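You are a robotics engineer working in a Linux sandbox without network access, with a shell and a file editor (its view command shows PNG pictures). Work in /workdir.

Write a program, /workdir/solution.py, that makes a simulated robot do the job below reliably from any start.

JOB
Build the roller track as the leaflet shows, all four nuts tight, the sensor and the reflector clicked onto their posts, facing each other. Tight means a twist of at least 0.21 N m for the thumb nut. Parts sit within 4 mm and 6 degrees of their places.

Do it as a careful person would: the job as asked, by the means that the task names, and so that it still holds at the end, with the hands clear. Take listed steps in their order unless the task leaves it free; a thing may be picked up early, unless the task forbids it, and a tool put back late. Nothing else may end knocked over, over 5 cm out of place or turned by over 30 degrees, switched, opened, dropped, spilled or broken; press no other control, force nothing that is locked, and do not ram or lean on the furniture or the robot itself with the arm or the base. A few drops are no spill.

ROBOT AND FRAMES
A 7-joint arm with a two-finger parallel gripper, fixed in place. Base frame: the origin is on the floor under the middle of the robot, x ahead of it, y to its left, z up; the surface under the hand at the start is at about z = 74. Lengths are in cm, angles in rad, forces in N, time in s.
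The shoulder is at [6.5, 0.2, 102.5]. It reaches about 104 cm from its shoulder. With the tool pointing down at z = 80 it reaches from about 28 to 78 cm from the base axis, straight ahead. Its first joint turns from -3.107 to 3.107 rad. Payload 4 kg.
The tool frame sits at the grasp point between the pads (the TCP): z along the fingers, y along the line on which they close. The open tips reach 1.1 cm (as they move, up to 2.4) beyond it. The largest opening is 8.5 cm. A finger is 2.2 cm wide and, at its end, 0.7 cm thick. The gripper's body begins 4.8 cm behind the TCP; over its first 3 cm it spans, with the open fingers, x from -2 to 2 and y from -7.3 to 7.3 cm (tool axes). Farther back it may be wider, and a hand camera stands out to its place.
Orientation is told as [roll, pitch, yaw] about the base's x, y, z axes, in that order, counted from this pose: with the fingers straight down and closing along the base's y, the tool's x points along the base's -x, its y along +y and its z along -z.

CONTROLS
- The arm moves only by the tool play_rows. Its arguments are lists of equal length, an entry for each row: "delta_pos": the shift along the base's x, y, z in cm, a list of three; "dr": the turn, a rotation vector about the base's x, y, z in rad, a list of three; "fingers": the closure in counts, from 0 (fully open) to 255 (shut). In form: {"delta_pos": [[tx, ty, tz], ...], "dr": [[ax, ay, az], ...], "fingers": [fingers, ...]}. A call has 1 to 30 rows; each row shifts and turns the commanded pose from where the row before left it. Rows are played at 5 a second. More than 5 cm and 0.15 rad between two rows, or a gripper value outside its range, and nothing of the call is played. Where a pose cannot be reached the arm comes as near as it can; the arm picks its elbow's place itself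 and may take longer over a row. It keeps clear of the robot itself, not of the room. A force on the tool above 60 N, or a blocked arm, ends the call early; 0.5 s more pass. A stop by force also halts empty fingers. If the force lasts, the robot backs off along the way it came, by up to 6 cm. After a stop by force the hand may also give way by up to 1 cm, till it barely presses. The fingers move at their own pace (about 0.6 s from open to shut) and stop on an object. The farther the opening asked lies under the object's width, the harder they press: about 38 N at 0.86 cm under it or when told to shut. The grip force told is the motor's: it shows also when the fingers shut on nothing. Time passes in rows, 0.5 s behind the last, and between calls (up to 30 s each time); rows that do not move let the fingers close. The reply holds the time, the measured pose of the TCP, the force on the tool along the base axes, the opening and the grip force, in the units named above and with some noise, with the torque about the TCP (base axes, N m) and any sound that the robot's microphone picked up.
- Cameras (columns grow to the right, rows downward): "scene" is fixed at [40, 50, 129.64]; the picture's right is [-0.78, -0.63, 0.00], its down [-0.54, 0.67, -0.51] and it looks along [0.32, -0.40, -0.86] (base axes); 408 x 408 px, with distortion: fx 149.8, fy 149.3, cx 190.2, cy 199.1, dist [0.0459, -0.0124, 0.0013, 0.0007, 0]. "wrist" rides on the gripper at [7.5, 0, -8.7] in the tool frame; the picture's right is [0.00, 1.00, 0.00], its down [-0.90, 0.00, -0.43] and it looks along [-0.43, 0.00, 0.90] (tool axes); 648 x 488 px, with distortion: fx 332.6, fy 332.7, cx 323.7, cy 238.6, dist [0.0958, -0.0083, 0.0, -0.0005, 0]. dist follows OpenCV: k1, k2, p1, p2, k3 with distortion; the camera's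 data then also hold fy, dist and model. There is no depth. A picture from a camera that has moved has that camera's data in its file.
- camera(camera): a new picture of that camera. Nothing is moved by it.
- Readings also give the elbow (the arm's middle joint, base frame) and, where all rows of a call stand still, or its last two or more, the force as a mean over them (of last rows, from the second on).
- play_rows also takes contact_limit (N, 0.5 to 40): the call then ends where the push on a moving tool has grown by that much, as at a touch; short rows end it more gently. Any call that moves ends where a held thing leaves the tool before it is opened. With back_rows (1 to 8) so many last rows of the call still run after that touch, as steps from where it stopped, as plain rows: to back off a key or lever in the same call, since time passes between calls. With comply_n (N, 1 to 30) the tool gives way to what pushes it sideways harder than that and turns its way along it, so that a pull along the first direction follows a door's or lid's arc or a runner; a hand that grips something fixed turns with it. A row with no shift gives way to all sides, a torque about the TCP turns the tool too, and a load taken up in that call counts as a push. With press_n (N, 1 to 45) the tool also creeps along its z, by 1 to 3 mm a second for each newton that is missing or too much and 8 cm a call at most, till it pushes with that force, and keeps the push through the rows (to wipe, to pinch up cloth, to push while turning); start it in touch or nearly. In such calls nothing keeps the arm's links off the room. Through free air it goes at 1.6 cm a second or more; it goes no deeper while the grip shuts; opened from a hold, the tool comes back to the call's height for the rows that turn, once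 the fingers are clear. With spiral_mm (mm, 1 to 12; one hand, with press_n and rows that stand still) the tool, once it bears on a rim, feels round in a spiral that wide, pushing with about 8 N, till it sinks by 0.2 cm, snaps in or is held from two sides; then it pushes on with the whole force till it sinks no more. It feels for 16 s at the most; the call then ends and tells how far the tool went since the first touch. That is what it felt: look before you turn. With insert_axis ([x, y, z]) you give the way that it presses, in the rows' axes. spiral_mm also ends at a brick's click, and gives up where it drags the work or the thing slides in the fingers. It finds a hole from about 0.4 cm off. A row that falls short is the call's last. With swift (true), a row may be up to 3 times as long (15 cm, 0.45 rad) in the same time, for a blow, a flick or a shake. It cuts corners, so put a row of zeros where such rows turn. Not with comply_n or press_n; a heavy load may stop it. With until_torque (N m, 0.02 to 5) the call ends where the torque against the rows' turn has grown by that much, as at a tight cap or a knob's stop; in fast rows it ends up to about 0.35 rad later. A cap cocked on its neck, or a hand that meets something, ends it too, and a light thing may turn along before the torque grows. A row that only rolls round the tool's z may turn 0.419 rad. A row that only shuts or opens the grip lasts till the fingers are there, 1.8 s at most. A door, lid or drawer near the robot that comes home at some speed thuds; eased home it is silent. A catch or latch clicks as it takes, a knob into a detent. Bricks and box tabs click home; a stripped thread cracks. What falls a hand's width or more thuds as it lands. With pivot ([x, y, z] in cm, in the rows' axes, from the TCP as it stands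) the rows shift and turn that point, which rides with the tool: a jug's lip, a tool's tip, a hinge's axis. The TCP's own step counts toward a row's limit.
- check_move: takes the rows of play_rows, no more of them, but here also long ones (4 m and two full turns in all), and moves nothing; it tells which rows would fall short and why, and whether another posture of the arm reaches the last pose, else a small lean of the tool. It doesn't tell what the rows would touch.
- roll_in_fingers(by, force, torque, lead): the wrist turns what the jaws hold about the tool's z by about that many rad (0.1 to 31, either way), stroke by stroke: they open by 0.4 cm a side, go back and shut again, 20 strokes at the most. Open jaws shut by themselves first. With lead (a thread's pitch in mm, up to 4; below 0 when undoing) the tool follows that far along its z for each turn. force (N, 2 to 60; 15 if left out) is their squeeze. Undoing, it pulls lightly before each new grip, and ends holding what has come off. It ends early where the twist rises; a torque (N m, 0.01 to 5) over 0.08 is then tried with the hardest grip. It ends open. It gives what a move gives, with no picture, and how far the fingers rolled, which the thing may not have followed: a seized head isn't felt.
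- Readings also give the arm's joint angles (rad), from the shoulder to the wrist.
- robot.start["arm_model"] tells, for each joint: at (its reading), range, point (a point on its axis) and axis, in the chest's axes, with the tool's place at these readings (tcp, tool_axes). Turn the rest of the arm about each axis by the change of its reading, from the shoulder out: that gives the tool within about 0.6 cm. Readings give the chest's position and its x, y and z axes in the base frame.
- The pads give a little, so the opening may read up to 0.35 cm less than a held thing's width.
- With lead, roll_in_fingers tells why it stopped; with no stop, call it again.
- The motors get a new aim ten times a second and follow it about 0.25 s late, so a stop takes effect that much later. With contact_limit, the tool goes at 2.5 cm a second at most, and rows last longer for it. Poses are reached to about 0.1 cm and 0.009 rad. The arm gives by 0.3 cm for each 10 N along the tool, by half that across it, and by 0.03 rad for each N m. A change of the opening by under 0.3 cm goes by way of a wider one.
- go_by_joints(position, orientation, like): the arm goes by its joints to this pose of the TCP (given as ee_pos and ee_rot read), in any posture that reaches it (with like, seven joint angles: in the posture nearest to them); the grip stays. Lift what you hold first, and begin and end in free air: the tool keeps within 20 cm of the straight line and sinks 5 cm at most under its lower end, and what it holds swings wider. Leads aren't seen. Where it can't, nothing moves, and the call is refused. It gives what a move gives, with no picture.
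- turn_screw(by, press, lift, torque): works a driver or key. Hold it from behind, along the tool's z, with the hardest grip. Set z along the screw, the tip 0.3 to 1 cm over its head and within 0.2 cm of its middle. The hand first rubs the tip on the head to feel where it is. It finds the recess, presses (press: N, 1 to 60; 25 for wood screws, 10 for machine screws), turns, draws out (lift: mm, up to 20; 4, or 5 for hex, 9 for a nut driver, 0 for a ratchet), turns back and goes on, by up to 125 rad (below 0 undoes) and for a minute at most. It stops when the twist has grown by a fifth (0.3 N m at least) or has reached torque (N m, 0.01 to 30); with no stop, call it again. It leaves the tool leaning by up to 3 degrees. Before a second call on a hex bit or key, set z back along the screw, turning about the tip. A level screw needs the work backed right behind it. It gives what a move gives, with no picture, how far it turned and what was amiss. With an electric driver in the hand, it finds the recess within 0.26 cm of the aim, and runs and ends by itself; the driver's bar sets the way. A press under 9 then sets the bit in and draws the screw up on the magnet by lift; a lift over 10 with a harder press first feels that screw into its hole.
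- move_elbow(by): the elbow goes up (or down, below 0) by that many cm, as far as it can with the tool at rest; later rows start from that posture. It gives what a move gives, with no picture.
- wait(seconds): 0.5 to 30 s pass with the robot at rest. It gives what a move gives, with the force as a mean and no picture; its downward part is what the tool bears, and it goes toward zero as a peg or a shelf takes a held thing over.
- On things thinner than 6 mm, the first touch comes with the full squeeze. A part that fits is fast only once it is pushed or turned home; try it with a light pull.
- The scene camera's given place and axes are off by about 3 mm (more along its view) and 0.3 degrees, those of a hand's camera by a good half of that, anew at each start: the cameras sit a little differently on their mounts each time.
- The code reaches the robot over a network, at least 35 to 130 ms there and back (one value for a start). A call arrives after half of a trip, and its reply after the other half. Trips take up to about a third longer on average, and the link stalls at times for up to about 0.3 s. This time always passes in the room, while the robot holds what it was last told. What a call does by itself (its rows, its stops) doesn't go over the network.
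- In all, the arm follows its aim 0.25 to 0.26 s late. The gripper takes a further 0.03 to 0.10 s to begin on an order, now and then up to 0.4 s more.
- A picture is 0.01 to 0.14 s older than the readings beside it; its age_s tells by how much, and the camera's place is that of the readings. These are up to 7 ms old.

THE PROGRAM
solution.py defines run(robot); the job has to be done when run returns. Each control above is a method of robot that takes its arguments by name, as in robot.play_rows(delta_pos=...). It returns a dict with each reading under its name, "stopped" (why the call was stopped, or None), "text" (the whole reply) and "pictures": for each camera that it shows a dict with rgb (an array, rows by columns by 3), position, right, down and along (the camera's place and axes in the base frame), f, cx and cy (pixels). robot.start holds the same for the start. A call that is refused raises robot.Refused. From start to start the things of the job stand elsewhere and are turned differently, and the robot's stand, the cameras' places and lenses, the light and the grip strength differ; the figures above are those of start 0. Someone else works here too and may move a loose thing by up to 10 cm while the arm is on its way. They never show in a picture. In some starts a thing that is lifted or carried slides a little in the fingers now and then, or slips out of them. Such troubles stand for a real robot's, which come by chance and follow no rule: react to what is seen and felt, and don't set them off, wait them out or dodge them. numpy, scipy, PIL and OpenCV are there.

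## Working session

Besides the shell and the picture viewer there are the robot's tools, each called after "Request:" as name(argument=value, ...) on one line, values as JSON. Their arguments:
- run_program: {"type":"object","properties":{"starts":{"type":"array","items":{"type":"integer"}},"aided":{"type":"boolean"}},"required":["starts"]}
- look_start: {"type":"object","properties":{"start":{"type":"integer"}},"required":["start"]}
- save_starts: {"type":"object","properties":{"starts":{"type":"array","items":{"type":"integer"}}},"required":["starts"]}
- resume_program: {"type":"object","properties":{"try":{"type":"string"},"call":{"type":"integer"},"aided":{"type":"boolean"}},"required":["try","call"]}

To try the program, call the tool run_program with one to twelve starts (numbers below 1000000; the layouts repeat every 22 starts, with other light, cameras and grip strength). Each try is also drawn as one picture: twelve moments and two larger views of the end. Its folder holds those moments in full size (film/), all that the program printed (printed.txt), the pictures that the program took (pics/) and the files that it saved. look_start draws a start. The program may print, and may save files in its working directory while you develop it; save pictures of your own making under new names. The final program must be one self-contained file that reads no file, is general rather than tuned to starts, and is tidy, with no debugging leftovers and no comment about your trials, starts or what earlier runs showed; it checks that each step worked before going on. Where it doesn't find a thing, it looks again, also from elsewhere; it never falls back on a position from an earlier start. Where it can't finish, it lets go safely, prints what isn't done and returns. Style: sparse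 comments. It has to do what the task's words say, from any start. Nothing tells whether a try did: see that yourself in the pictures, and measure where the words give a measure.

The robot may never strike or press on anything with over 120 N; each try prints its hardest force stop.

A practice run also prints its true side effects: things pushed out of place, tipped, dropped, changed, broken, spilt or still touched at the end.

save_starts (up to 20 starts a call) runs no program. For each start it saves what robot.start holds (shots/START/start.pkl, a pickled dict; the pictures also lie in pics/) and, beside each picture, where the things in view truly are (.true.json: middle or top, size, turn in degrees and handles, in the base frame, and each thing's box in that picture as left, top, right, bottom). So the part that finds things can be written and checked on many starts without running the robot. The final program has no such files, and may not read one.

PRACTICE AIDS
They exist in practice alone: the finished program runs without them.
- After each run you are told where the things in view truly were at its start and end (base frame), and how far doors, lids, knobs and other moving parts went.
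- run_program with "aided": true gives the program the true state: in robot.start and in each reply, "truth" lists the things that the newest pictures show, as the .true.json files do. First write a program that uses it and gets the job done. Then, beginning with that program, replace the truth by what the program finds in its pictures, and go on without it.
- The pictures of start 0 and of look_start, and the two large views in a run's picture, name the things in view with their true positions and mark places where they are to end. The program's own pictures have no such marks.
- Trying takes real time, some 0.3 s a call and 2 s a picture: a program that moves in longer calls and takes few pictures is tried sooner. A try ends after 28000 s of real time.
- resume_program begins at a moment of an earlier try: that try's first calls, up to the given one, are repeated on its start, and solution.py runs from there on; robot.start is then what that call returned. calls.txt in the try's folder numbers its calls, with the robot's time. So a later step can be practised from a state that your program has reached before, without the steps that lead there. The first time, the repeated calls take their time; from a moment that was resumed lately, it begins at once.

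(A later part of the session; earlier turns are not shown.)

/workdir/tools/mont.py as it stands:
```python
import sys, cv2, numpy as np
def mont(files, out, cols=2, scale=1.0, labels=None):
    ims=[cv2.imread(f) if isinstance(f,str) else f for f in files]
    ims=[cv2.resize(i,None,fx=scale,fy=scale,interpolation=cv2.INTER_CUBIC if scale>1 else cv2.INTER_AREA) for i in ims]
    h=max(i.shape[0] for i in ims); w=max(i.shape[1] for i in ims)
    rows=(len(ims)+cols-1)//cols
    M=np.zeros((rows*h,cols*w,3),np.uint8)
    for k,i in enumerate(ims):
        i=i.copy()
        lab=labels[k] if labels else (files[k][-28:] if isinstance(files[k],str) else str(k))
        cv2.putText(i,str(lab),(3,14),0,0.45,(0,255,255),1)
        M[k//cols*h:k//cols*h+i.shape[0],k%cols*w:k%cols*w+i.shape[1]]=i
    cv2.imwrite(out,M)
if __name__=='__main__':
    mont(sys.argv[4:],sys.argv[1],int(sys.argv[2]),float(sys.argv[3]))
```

```bash
cd /workdir; python3 - <<'E'
import json,pickle,numpy as np,cv2
import matplotlib
E
python3 -c "import numba" ; which gcc g++; pip list 2>/dev/null
cat > tools/layout.py <<'E'
import json,pickle,numpy as np,cv2,sys
sys.path.insert(0,'tools')
from mont import mont
ims=[]
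for s in range(22):
    d=pickle.load(open(f'shots/{s}/start.pkl','rb'))
    t=json.load(open(f'shots/{s}/pics/000_scene.true.json'))['things']
    t2=json.load(open(f'shots/{s}/pics/000_wrist.true.json'))['things']
    if len(t2)>len(t): t=t2
    im=np.full((330,420,3),255,np.uint8)
    P=lambda x,y:(int(210-y*2.4),int(280-x*2.6*2.4/2.6))
    for r in (28,78,90): cv2.circle(im,P(0,0),int(r*2.4),(200,200,200))
    for x in t:
        c=np.array(x['centre'][:2]);a=np.radians(x['yaw']);u=np.array([np.cos(a),np.sin(a)]);v=np.array([-u[1],u[0]])
        pts=[P(*(c+i*u*x['size'][0]/2+j*v*x['size'][1]/2)) for i,j in((1,1),(1,-1),(-1,-1),(-1,1))]
        col={'track frame':(200,100,0),'brake roller':(0,0,0),'steel roller':(150,150,150),'guide rail':(0,160,0),'end stop':(0,200,220),'thumb nut':(100,0,100),'light sensor':(0,150,255),'reflector':(0,0,255)}.get(x['name'],(255,0,255))
        cv2.polylines(im,[np.array(pts)],True,col,1+(x['tilt']>0))
        if x['name']=='track frame': cv2.line(im,P(*c),P(*(c+u*16)),col)
    cv2.drawMarker(im,P(*d['ee_pos'][:2]),(0,0,0))
    cv2.putText(im,f'{s} n={len(t)}',(5,320),0,0.6,(0,0,0))
    ims.append(im)
    print(s,len(t),[ (x['name'],x['size'],x['tilt'],x['centre'][2]) for x in t if x['tilt']>0], [ (x['centre'],x['yaw'],x['size']) for x in t if x['name']=='track frame'], 'maxr',round(max(np.hypot(*x['centre'][:2]) for x in t)),'minr',round(min(np.hypot(*x['centre'][:2]) for x in t)))
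mont(ims[:12],'view/a.png',4,1,labels=['']*22)
mont(ims[12:],'view/b.png',4,1,labels=['']*22)
E
sleep 20; ls shots; python3 tools/layout.py
```

```text
0
1
10
11
12
13
14
15
16
17
18
19
2
20
21
22
23
24
25
26
27
28
29
3
30
31
32
33
34
35
36
37
38
39
4
5
6
7
8
9
0 16 [('steel roller', [18.2, 2.5, 2.5], 8, 76.3)] [([51.1, 6.2, 78.4], -87.0, [32.8, 26.6, 8.9])] maxr 80 minr 31
1 16 [] [([55.5, 17.1, 78.4], -91.0, [32.8, 26.6, 8.9])] maxr 95 minr 36
2 16 [] [([57.6, 0.9, 78.4], -93.0, [32.8, 26.6, 8.9])] maxr 82 minr 34
3 16 [] [([64.0, 5.7, 78.4], 85.0, [32.8, 26.6, 8.9])] maxr 91 minr 45
4 16 [] [([66.4, -1.0, 78.4], 93.0, [32.8, 26.6, 8.9])] maxr 88 minr 49
5 16 [('steel roller', [18.2, 2.5, 2.5], 6, 76.0)] [([67.8, 1.9, 78.4], -91.0, [32.8, 26.6, 8.9])] maxr 84 minr 46
6 16 [('steel roller', [18.2, 2.5, 2.5], 8, 76.3)] [([53.7, -8.2, 78.4], -91.0, [32.8, 26.6, 8.9])] maxr 84 minr 34
7 16 [('steel roller', [18.2, 2.5, 2.5], 5, 76.4), ('steel roller', [18.2, 2.5, 2.5], 9, 76.3)] [([53.7, 11.8, 78.4], -96.0, [32.8, 26.6, 8.9])] maxr 82 minr 36
8 16 [] [([58.5, 20.0, 78.4], -90.0, [32.8, 26.6, 8.9])] maxr 91 minr 40
9 16 [] [([50.3, 3.5, 78.4], -89.0, [32.8, 26.6, 8.9])] maxr 78 minr 34
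10 16 [] [([30.5, -49.6, 78.4], -132.0, [32.8, 26.6, 8.9])] maxr 83 minr 39
11 16 [] [([61.3, 1.4, 78.4], -84.0, [32.8, 26.6, 8.9])] maxr 80 minr 39
12 16 [] [([52.7, -1.5, 78.4], 99.0, [32.8, 26.6, 8.9])] maxr 80 minr 33
13 16 [] [([69.7, 1.8, 78.4], -92.0, [32.8, 26.6, 8.9])] maxr 93 minr 51
14 16 [] [([60.2, 6.4, 78.4], -97.0, [32.8, 26.6, 8.9])] maxr 89 minr 41
15 16 [] [([55.0, 9.7, 78.4], -81.0, [32.8, 26.6, 8.9])] maxr 79 minr 32
16 16 [] [([56.6, -3.8, 78.4], -93.0, [32.8, 26.6, 8.9])] maxr 79 minr 36
17 16 [] [([52.8, 14.8, 78.4], -83.0, [32.8, 26.6, 8.9])] maxr 82 minr 31
18 16 [] [([54.6, 5.0, 78.4], -90.0, [32.8, 26.6, 8.9])] maxr 83 minr 34
19 16 [] [([55.1, -3.0, 78.4], -88.0, [32.8, 26.6, 8.9])] maxr 87 minr 37
20 16 [] [([53.5, 10.0, 78.4], -90.0, [32.8, 26.6, 8.9])] maxr 89 minr 35
21 16 [] [([60.5, 22.1, 78.4], -90.0, [32.8, 26.6, 8.9])] maxr 91 minr 42Traceback (most recent call last):
  File "<stdin>", line 2, in <module>
ModuleNotFoundError: No module named 'matplotlib'
Traceback (most recent call last):
  File "<string>", line 1, in <module>
    import numba
ModuleNotFoundError: No module named 'numba'
which: no gcc in (/usr/local/sbin:/usr/local/bin:/usr/sbin:/usr/bin:/sbin:/bin)
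which: no g++ in (/usr/local/sbin:/usr/local/bin:/usr/sbin:/usr/bin:/sbin:/bin)
```

View /workdir/view/a.png

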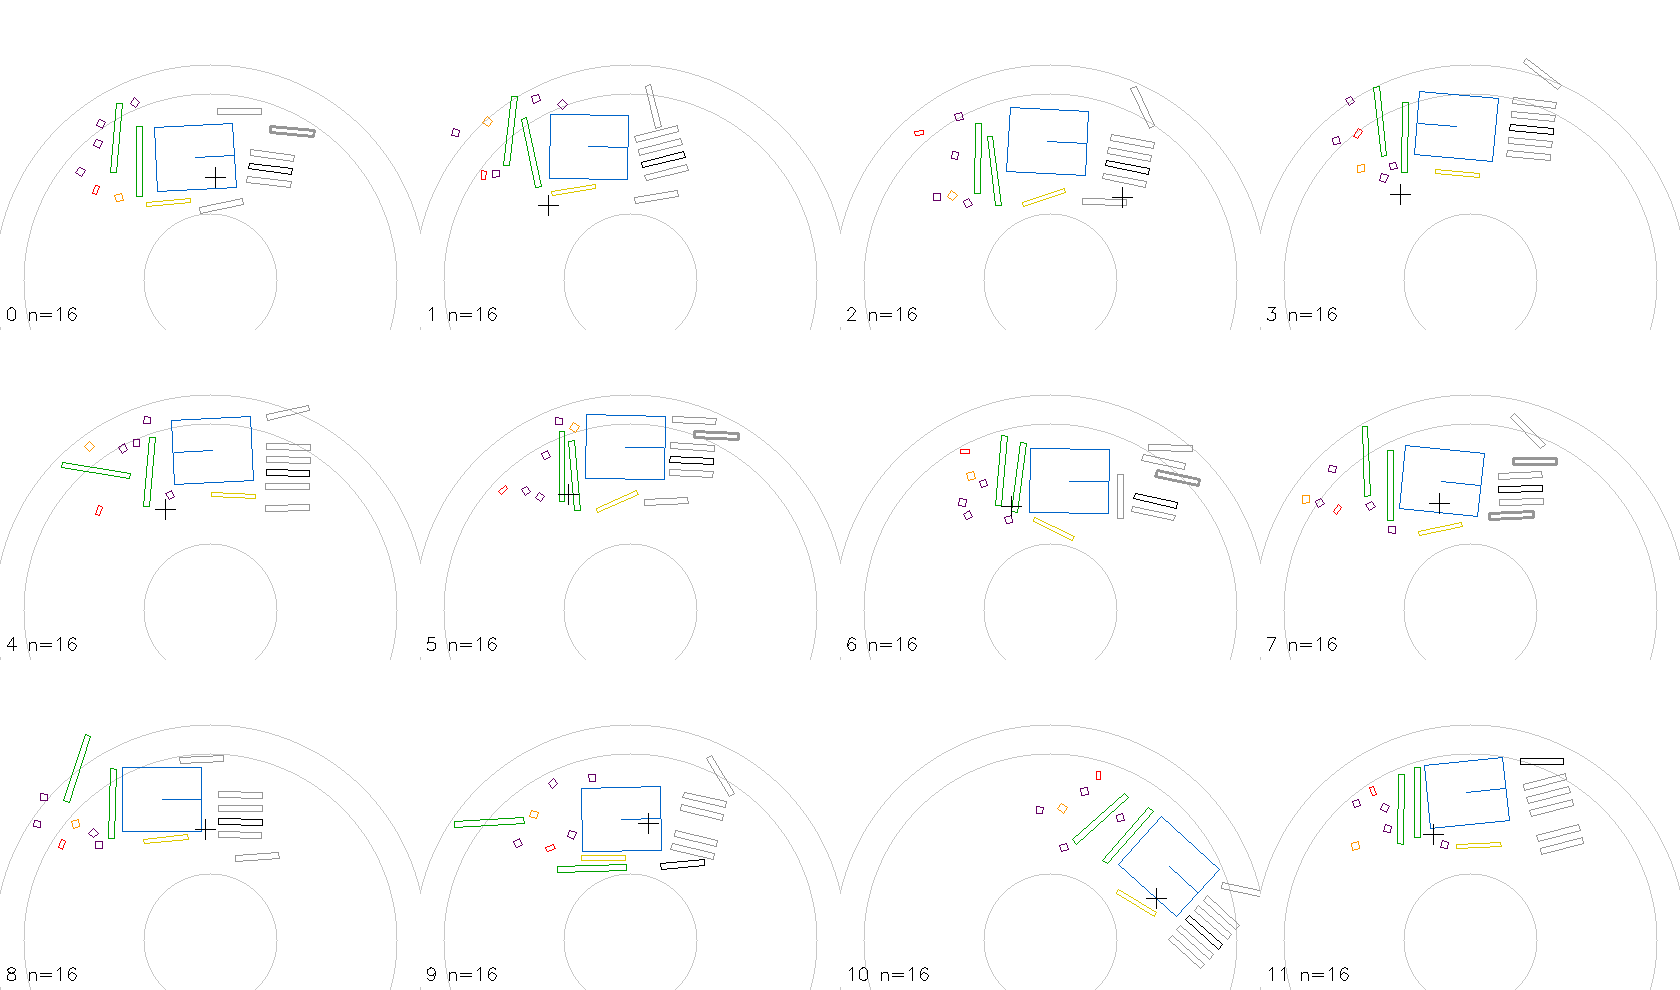

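View /workdir/view/b.png

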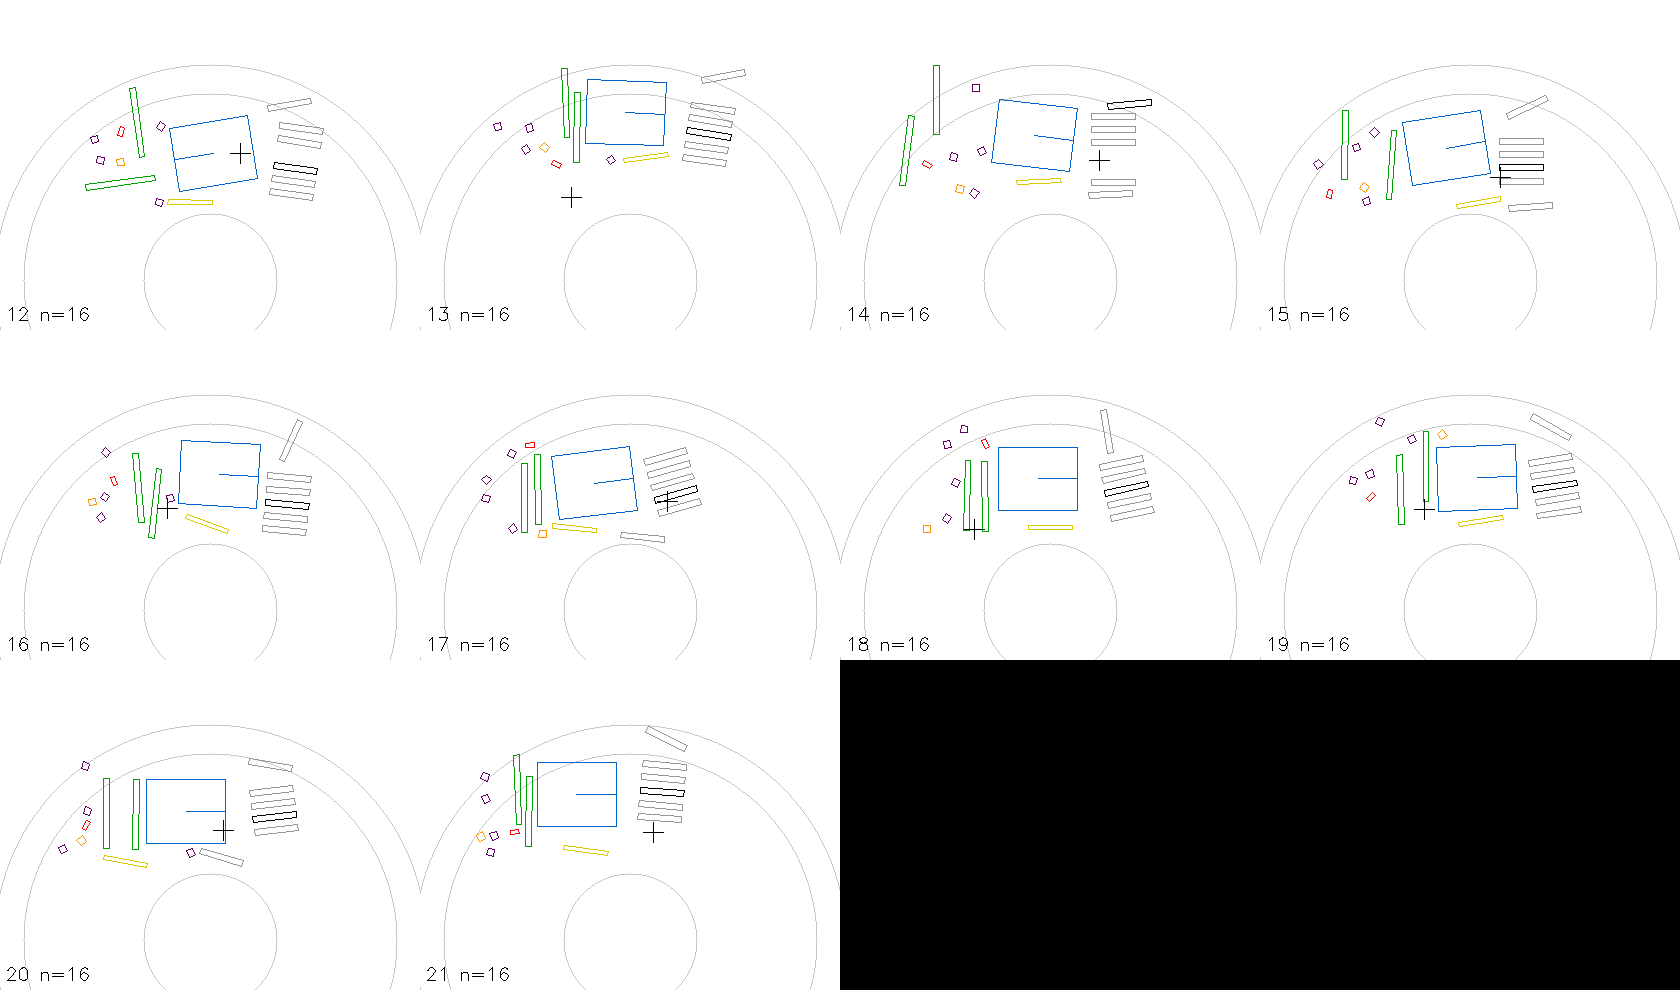

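```bash
cd /workdir; cat > tools/base0.py <<'E'
import numpy as np, pickle, time
from scipy.spatial.transform import Rotation as Rot
R0=np.diag([-1.,1,-1])
def rpy2R(r): return Rot.from_euler('xyz',r).as_matrix()@R0
class Arm:
    def __init__(s,robot):
        s.r=robot; s.last=robot.start; s.g=0; s.shots=[]
        s.p=np.array(s.last['ee_pos']); s.R=rpy2R(s.last['ee_rot'])
    def upd(s,o):
        s.last=o; s.p=np.array(o['ee_pos']); s.R=rpy2R(o['ee_rot']); return o
    def go(s,p,R=None,g=None,step=4.5,**kw):
        if g is not None: s.g=g
        R=s.R if R is None else R
        d=np.array(p,float)-s.p; w=Rot.from_matrix(R@s.R.T).as_rotvec()
        n=int(max(1,np.ceil(np.linalg.norm(d)/step),np.ceil(np.linalg.norm(w)/0.14)))
        for k in range(0,n,30):
            m=min(30,n-k)
            o=s.upd(s.r.play_rows(delta_pos=[(d/n).tolist()]*m,dr=[(w/n).tolist()]*m,fingers=[s.g]*m,**kw))
            if o['stopped']: break
        return o
    def shot(s,cam='wrist'):
        o=s.r.camera(camera=cam); s.shots.append(o); return o
    def save(s,name='shots.pkl'): pickle.dump(s.shots,open(name,'wb'))
E
cat tools/base0.py - > solution.py <<'E'
def run(robot):
    a=Arm(robot)
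    print(robot.start.keys(), robot.start.get('truth'))
    o=a.go([58,3,104],rpy2R([0,-0.55,0])); print(o['text'],o.keys(),o['pictures'].keys())
    o=a.shot(); print(o['text'],o.keys())
    for p in ([72,10,99],[72,-2,99],[68,10,89],[68,-2,89]):
        o=a.go(p,rpy2R([0,-0.55,0])); print(o['text']); a.shot()
    a.go([51,6,100],rpy2R([0,0.44,0])); a.shot()
    a.go([42,6,90],rpy2R([0,0.,0])); a.shot()
    a.go([60,6,90],rpy2R([0,0.,0])); a.shot()
    a.go([36,42,85],rpy2R([0,0.,0])); a.shot()
    a.go([32,17,88],rpy2R([0,0.,0])); a.shot()
    a.save()
E
```

```text
(no output)
```

Request:
run_program(starts=[0], aided=true)

```text
start 0: the program ran to its end; ended at 18 s after 20 calls; force stops 0; side effects: none; picture: runs/004_start0/film.png
truly, at the start (base frame, cm): track frame middle [51.1, 6.2, 78.4], turned -87.0 degrees; steel roller middle [30.8, -4.7, 75.2], turned -78.0 degrees; steel roller middle [40.9, -24.6, 76.4], turned -97.0 degrees; steel roller middle [51.9, -25.9, 76.4], turned -97.0 degrees; steel roller middle [62.0, -34.2, 76.3], turned 85.0 degrees; brake roller middle [46.4, -25.2, 76.4], turned -97.0 degrees; steel roller middle [70.2, -12.4, 75.2], turned -91.0 degrees; guide rail middle [49.5, 29.4, 75.1], turned 0.0 degrees; guide rail middle [59.2, 39.0, 75.1], turned -5.0 degrees; end stop middle [32.3, 17.2, 76.7], turned 6.0 degrees; thumb nut middle [56.8, 46.7, 74.9], turned 158.0 degrees; thumb nut middle [45.1, 54.0, 74.9], turned -35.0 degrees; thumb nut middle [64.9, 45.4, 74.9], turned -116.0 degrees; thumb nut middle [73.9, 31.2, 74.9], turned 51.0 degrees; light sensor middle [34.3, 38.0, 76.1], turned -78.0 degrees; reflector middle [37.5, 47.5, 76.1], turned 155.0 degrees
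truly, at the end (base frame, cm): track frame middle [51.1, 6.2, 78.4], turned -87.0 degrees; steel roller middle [30.8, -4.7, 75.2], turned -78.0 degrees; steel roller middle [40.9, -24.6, 76.4], turned -97.0 degrees; steel roller middle [51.9, -25.9, 76.4], turned -97.0 degrees; steel roller middle [62.0, -34.2, 76.3], turned 85.0 degrees; brake roller middle [46.4, -25.2, 76.4], turned -97.0 degrees; steel roller middle [70.2, -12.4, 75.2], turned -91.0 degrees; guide rail middle [49.5, 29.4, 75.1], turned 0.0 degrees; guide rail middle [59.2, 39.0, 75.1], turned -5.0 degrees; end stop middle [32.3, 17.2, 76.7], turned 6.0 degrees; thumb nut middle [56.8, 46.7, 74.9], turned 158.0 degrees; thumb nut middle [45.1, 54.0, 74.9], turned -35.0 degrees; thumb nut middle [64.9, 45.4, 74.9], turned -116.0 degrees; thumb nut middle [73.9, 31.2, 74.9], turned 51.0 degrees; light sensor middle [34.3, 38.0, 76.1], turned -78.0 degrees; reflector middle [37.5, 47.5, 76.1], turned 155.0 degrees
eflector', 'centre': [37.5, 47.5, 76.1], 'size': [3.6, 1.8, 4.2], 'yaw': 155.0, 'tilt': 0, 'foot_top_z': [74.0, 78.2]}]
time: 1.4
ee_pos: [58.01, 3.3, 104.09]
ee_rot: [-0.003, -0.541, 0.0]
force: [1.3, -0.4, 0.0]
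moment: [-0.03, 0.03, 0.0]
grip_width: 8.48
finger_force: 0.1
joint angles: [2.189, -0.63, 1.548, 1.848, 1.101, 1.014, 2.164]
elbow: [20.95, -18.96, 136.77]
joints allow a turn about the tool's z of: [6.109, -1.047]
chest position: [0.0, -0.0, 102.49]
chest axes: [[1.0, 0.0, 0.0], [0.0, 1.0, 0.0], [0.0, 0.0, 1.0]] dict_keys(['stopped', 'text', 'time', 'ee_pos', 'ee_rot', 'force', 'moment', 'grip_width', 'finger_force', 'joint angles', 'elbow', "joints allow a turn about the tool's z of", 'chest position', 'chest axes', 'truth', 'pictures']) dict_keys([])
taken dict_keys(['stopped', 'text', 'taken', 'truth', 'pictures'])
time: 2.9
ee_pos: [72.12, 9.66, 98.99]
ee_rot: [0.005, -0.555, -0.002]
force: [0.3, 1.5, 0.4]
moment: [-0.01, 0.0, 0.02]
grip_width: 8.48
finger_force: 0.0
joint angles: [2.665, -0.866, 1.885, 1.471, 1.283, 1.042, 2.169]
elbow: [34.56, -13.28, 130.36]
joints allow a turn about the tool's z of: [5.585, -0.873]
chest position: [0.0, -0.0, 102.49]
chest axes: [[1.0, 0.0, 0.0], [0.0, 1.0, 0.0], [0.0, 0.0, 1.0]]
time: 4.3
ee_pos: [71.77, -1.84, 98.9]
ee_rot: [-0.003, -0.555, 0.002]
force: [1.0, -0.3, 0.0]
moment: [0.04, 0.02, -0.01]
grip_width: 8.48
finger_force: 0.2
joint angles: [2.403, -0.894, 1.803, 1.52, 1.262, 1.0, 2.356]
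elbow: [30.86, -20.73, 129.36]
joints allow a turn about the tool's z of: [6.283, -0.698]
chest position: [0.0, -0.0, 102.49]
chest axes: [[1.0, -0.0001, 0.0], [0.0001, 1.0, 0.0], [0.0, 0.0, 1.0]]
time: 5.9
ee_pos: [67.74, 10.05, 88.89]
ee_rot: [-0.002, -0.557, 0.002]
force: [-0.4, 1.4, -0.1]
moment: [-0.02, 0.01, -0.02]
grip_width: 8.48
finger_force: 0.0
joint angles: [2.667, -0.913, 2.004, 1.763, 1.538, 0.88, 1.819]
elbow: [36.12, -13.83, 129.19]
joints allow a turn about the tool's z of: [5.236, -1.222]
chest position: [0.0, -0.0, 102.49]
chest axes: [[1.0, 0.0, 0.0], [0.0, 1.0, 0.0], [0.0, 0.0, 1.0]]
time: 7.3
ee_pos: [67.97, -2.23, 89.13]
ee_rot: [0.0, -0.543, 0.002]
force: [0.2, 0.2, -0.3]
moment: [0.01, 0.02, -0.01]
grip_width: 8.48
finger_force: 0.1
joint angles: [2.377, -0.929, 1.955, 1.775, 1.466, 0.792, 2.1]
elbow: [31.11, -22.26, 128.22]
joints allow a turn about the tool's z of: [6.283, -0.873]
chest position: [0.0, -0.0, 102.49]
chest axes: [[1.0, -0.0001, 0.0], [0.0001, 1.0, 0.0], [0.0, 0.0, 1.0]]
```

```bash
cd /workdir; ls -R runs/004_start0; cat runs/004_start0/calls.txt | cut -c1-200; python3 - <<'E'
import cv2,glob
f=sorted(glob.glob('runs/004_start0/pics/*wrist.png'))
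print(f)
E
```

```text
runs/004_start0:
calls.txt
film
film.png
pics
printed.txt
shots.pkl
solution.py

runs/004_start0/film:
00_0s.png
01_0s.png
02_6s.png
03_6s.png
04_6s.png
05_11s.png
06_11s.png
07_17s.png
08_17s.png
09_17s.png
10_18s.png
11_18s.png

runs/004_start0/pics:
000_scene.json
000_scene.png
000_wrist.json
000_wrist.png
002_wrist.json
002_wrist.png
004_wrist.json
004_wrist.png
006_wrist.json
006_wrist.png
009_wrist.json
009_wrist.png
011_wrist.json
011_wrist.png
013_wrist.json
013_wrist.png
016_wrist.json
016_wrist.png
018_wrist.json
018_wrist.png
020_wrist.json
020_wrist.png
023_wrist.json
023_wrist.png
1 1.4 s play_rows
2 1.5 s camera
3 2.9 s play_rows
4 3.0 s camera
5 4.3 s play_rows
6 4.4 s camera
7 5.9 s play_rows
8 6.0 s camera
9 7.3 s play_rows
10 7.4 s camera
11 9.6 s play_rows
12 9.7 s camera
13 11.4 s play_rows
14 11.5 s camera
15 13.3 s play_rows
16 13.4 s camera
17 15.9 s play_rows
18 16.0 s camera
19 17.4 s play_rows
20 17.5 s camera
['runs/004_start0/pics/000_wrist.png', 'runs/004_start0/pics/002_wrist.png', 'runs/004_start0/pics/004_wrist.png', 'runs/004_start0/pics/006_wrist.png', 'runs/004_start0/pics/009_wrist.png', 'runs/004_start0/pics/011_wrist.png', 'runs/004_start0/pics/013_wrist.png', 'runs/004_start0/pics/016_wrist.png', 'runs/004_start0/pics/018_wrist.png', 'runs/004_start0/pics/020_wrist.png', 'runs/004_start0/pics/023_wrist.png']
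```

View /workdir/runs/004_start0/film.png

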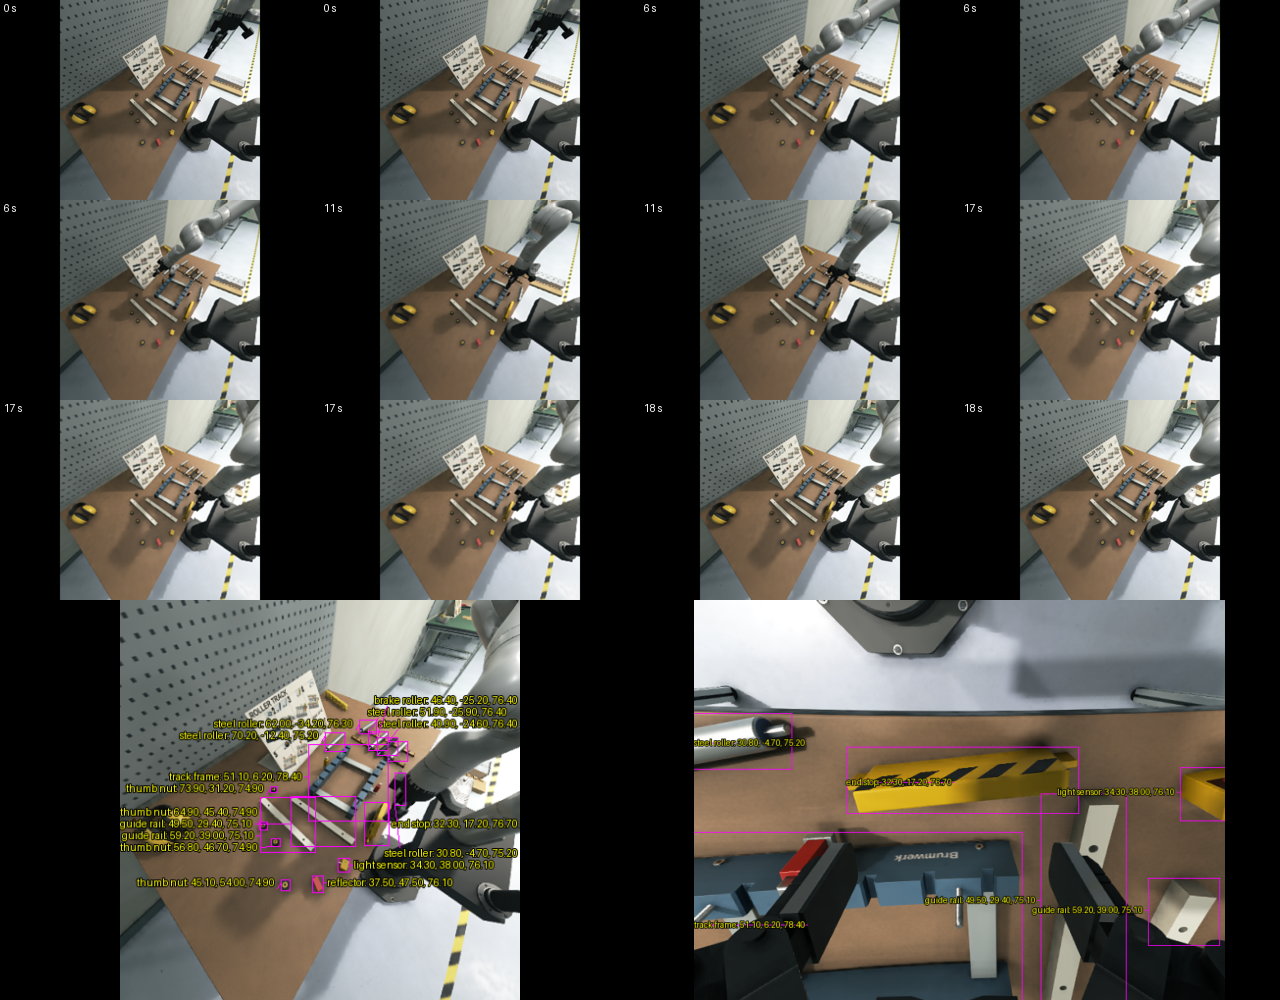

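```bash
cd /workdir; python3 - <<'E'
import cv2,glob,sys
sys.path.insert(0,'tools')
from mont import mont
f=sorted(glob.glob('runs/004_start0/pics/*wrist.png'))
ims=[cv2.imread(x)[::-1,::-1].copy() for x in f]
mont(ims[2:6],'view/a.png',2,1.5,labels=f[2:6])
mont(ims[1:2],'view/c.png',1,2,labels=f[1:2])
mont(ims[6:10],'view/b.png',2,1.5,labels=f[6:10])
E
```

```text
(no output)
```

View /workdir/view/a.png

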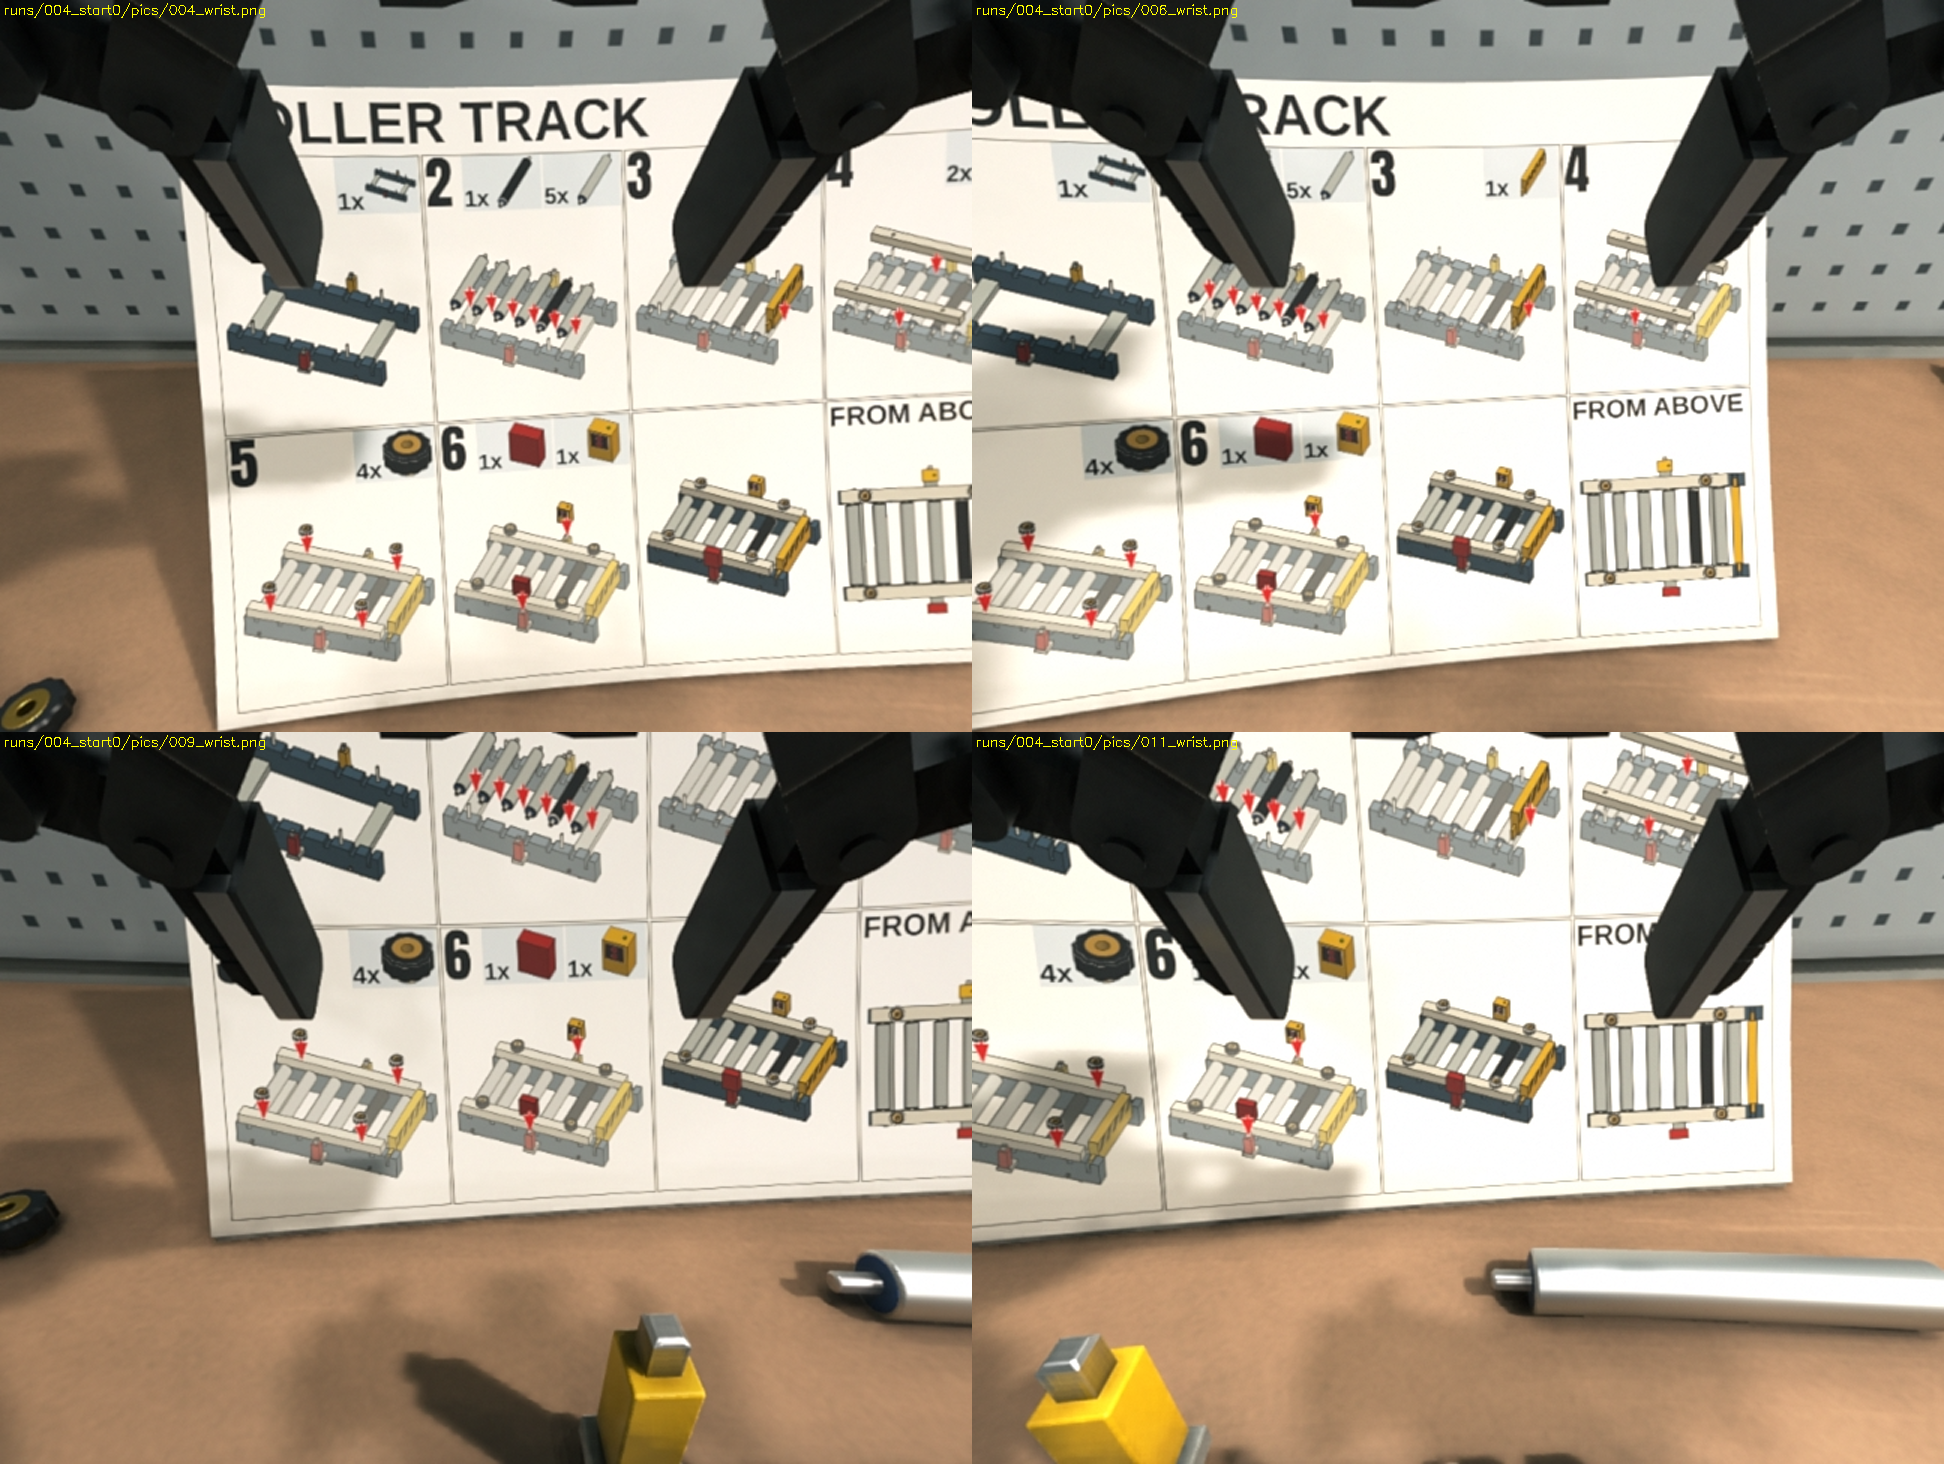

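View /workdir/view/b.png

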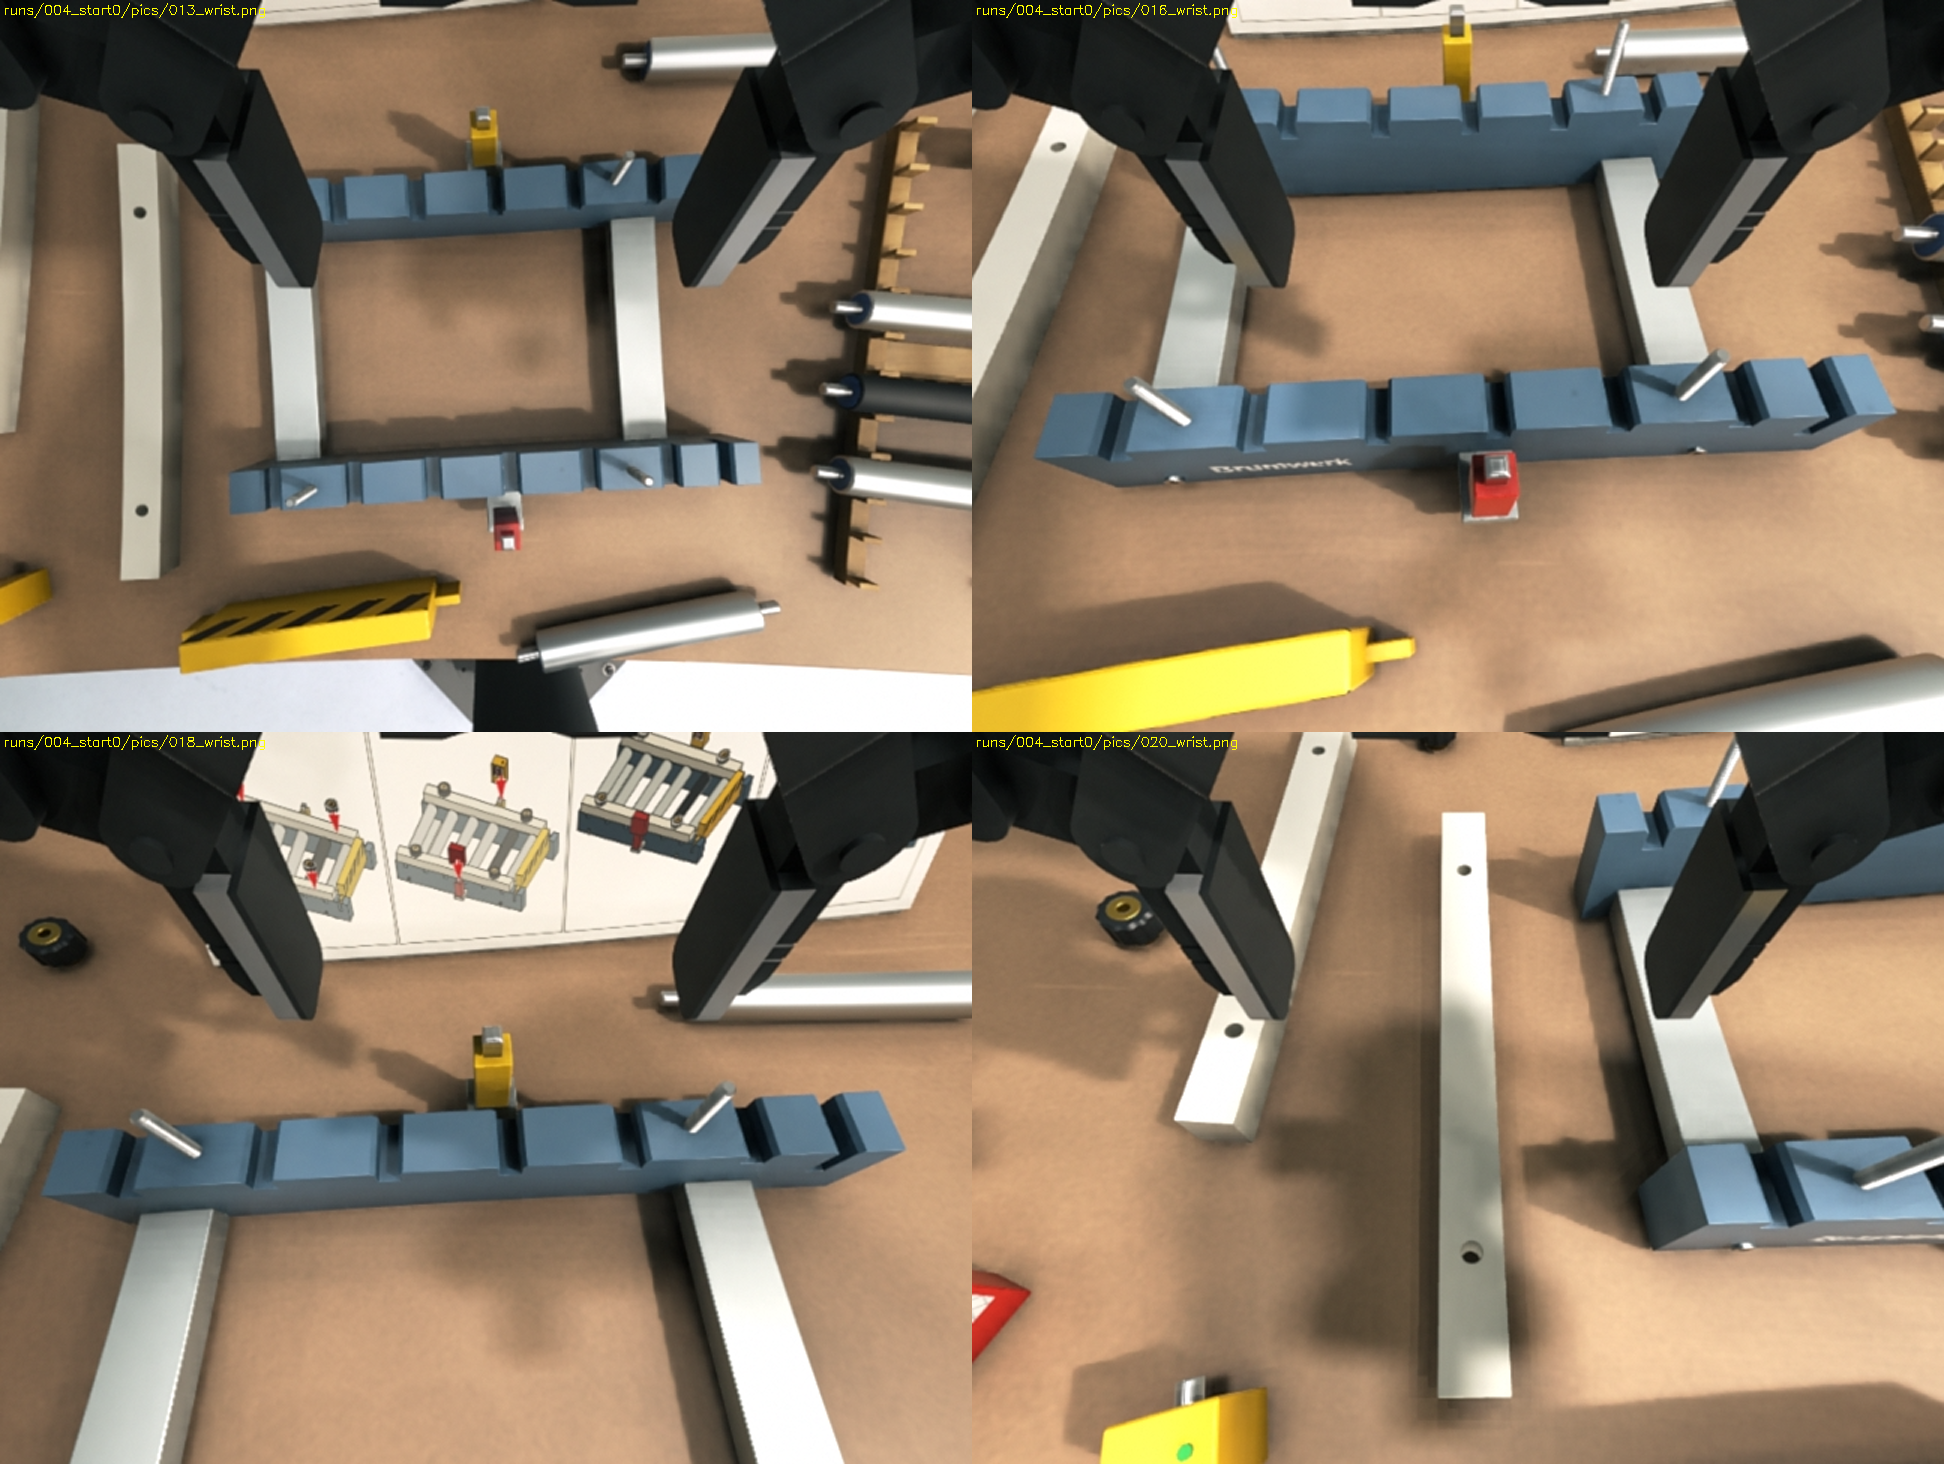

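```bash
cd /workdir; cat >> tools/base0.py <<'E'
CAM=np.array([7.5,0,-8.7]); ALONG=np.array([-0.43,0,0.903])
def lookat(a,pt,dist,yaw,pitch=0.,up=0.):
    R=rpy2R([0,pitch,yaw])
    d=Rot.from_rotvec([0,up,0]).apply(ALONG)
    p=np.array(pt)-R@(CAM+d*dist)
    o=a.go(p,R)
    a.upd(a.r.wait(seconds=0.6))
    s=a.shot(); s['state']={k:v for k,v in a.last.items() if k!='truth'}
    print(np.round(p,2),a.last['ee_pos'],a.last['ee_rot'],o['stopped'],a.last['joint angles'])
E
cat tools/base0.py - > solution.py <<'E'
def run(robot):
    a=Arm(robot)
    def pr(t,o): print(t,o['time'],o['ee_pos'],o['ee_rot'],o['force'],o['grip_width'],o['stopped'])
    Z=[0,0,0]
    def rows(d,n=1,r=Z,g=0,**k): return a.upd(robot.play_rows(delta_pos=[d]*n,dr=[r]*n,fingers=[g]*n,**k))
    pr('s',a.last)
    pr('y+16',rows([0,4,0],4))
    for i in range(3): pr('w',robot.wait(seconds=0.5))
    pr('y-16',rows([0,-4,0],4))
    pr('zero',rows(Z)); pr('zero',rows(Z)); pr('zero',rows(Z))
    pr('x+16',rows([4,0,0],4))
    pr('x-16',rows([-4,0,0],4))
    pr('w',robot.wait(seconds=1))
    for i in range(5): pr('x+.05',rows([.05,0,0]))
    for i in range(3): pr('y+.02',rows([0,.02,0]))
    for i in range(3): pr('rz',rows(Z,1,[0,0,0.003]))
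    for g in (30,60,90,120,150,180,210,240,255,0): pr('g%d'%g,rows(Z,1,g=g))
    print(robot.check_move(delta_pos=[[40,0,-25]],dr=[Z],fingers=[0]))
    F=[51.1,6.2,78]
    for yaw in (0,0.8,1.57,2.4,3.0,1.57): lookat(a,F,38,yaw,0.1,0.25)
    for yaw in (0,-0.7): lookat(a,F,38,yaw,0.1,0.25)
    for pt in ([42,-4,79],[42,16,79],[60,16,79],[60,-4,79]): lookat(a,pt,20,0,0,0.2)
    for pt in ([60,6,80],[40,6,80]): lookat(a,pt,19,1.57,0,0.2)
    a.go([36,42,95])
    for yaw in (0,1.57,3.0): lookat(a,[36,43,76],19,yaw,0,0.2)
    for yaw in (3.0,1.57,0): lookat(a,[32.3,17.2,77],23,yaw,0,0.2)
    a.save()
E
```

```text
(no output)
```

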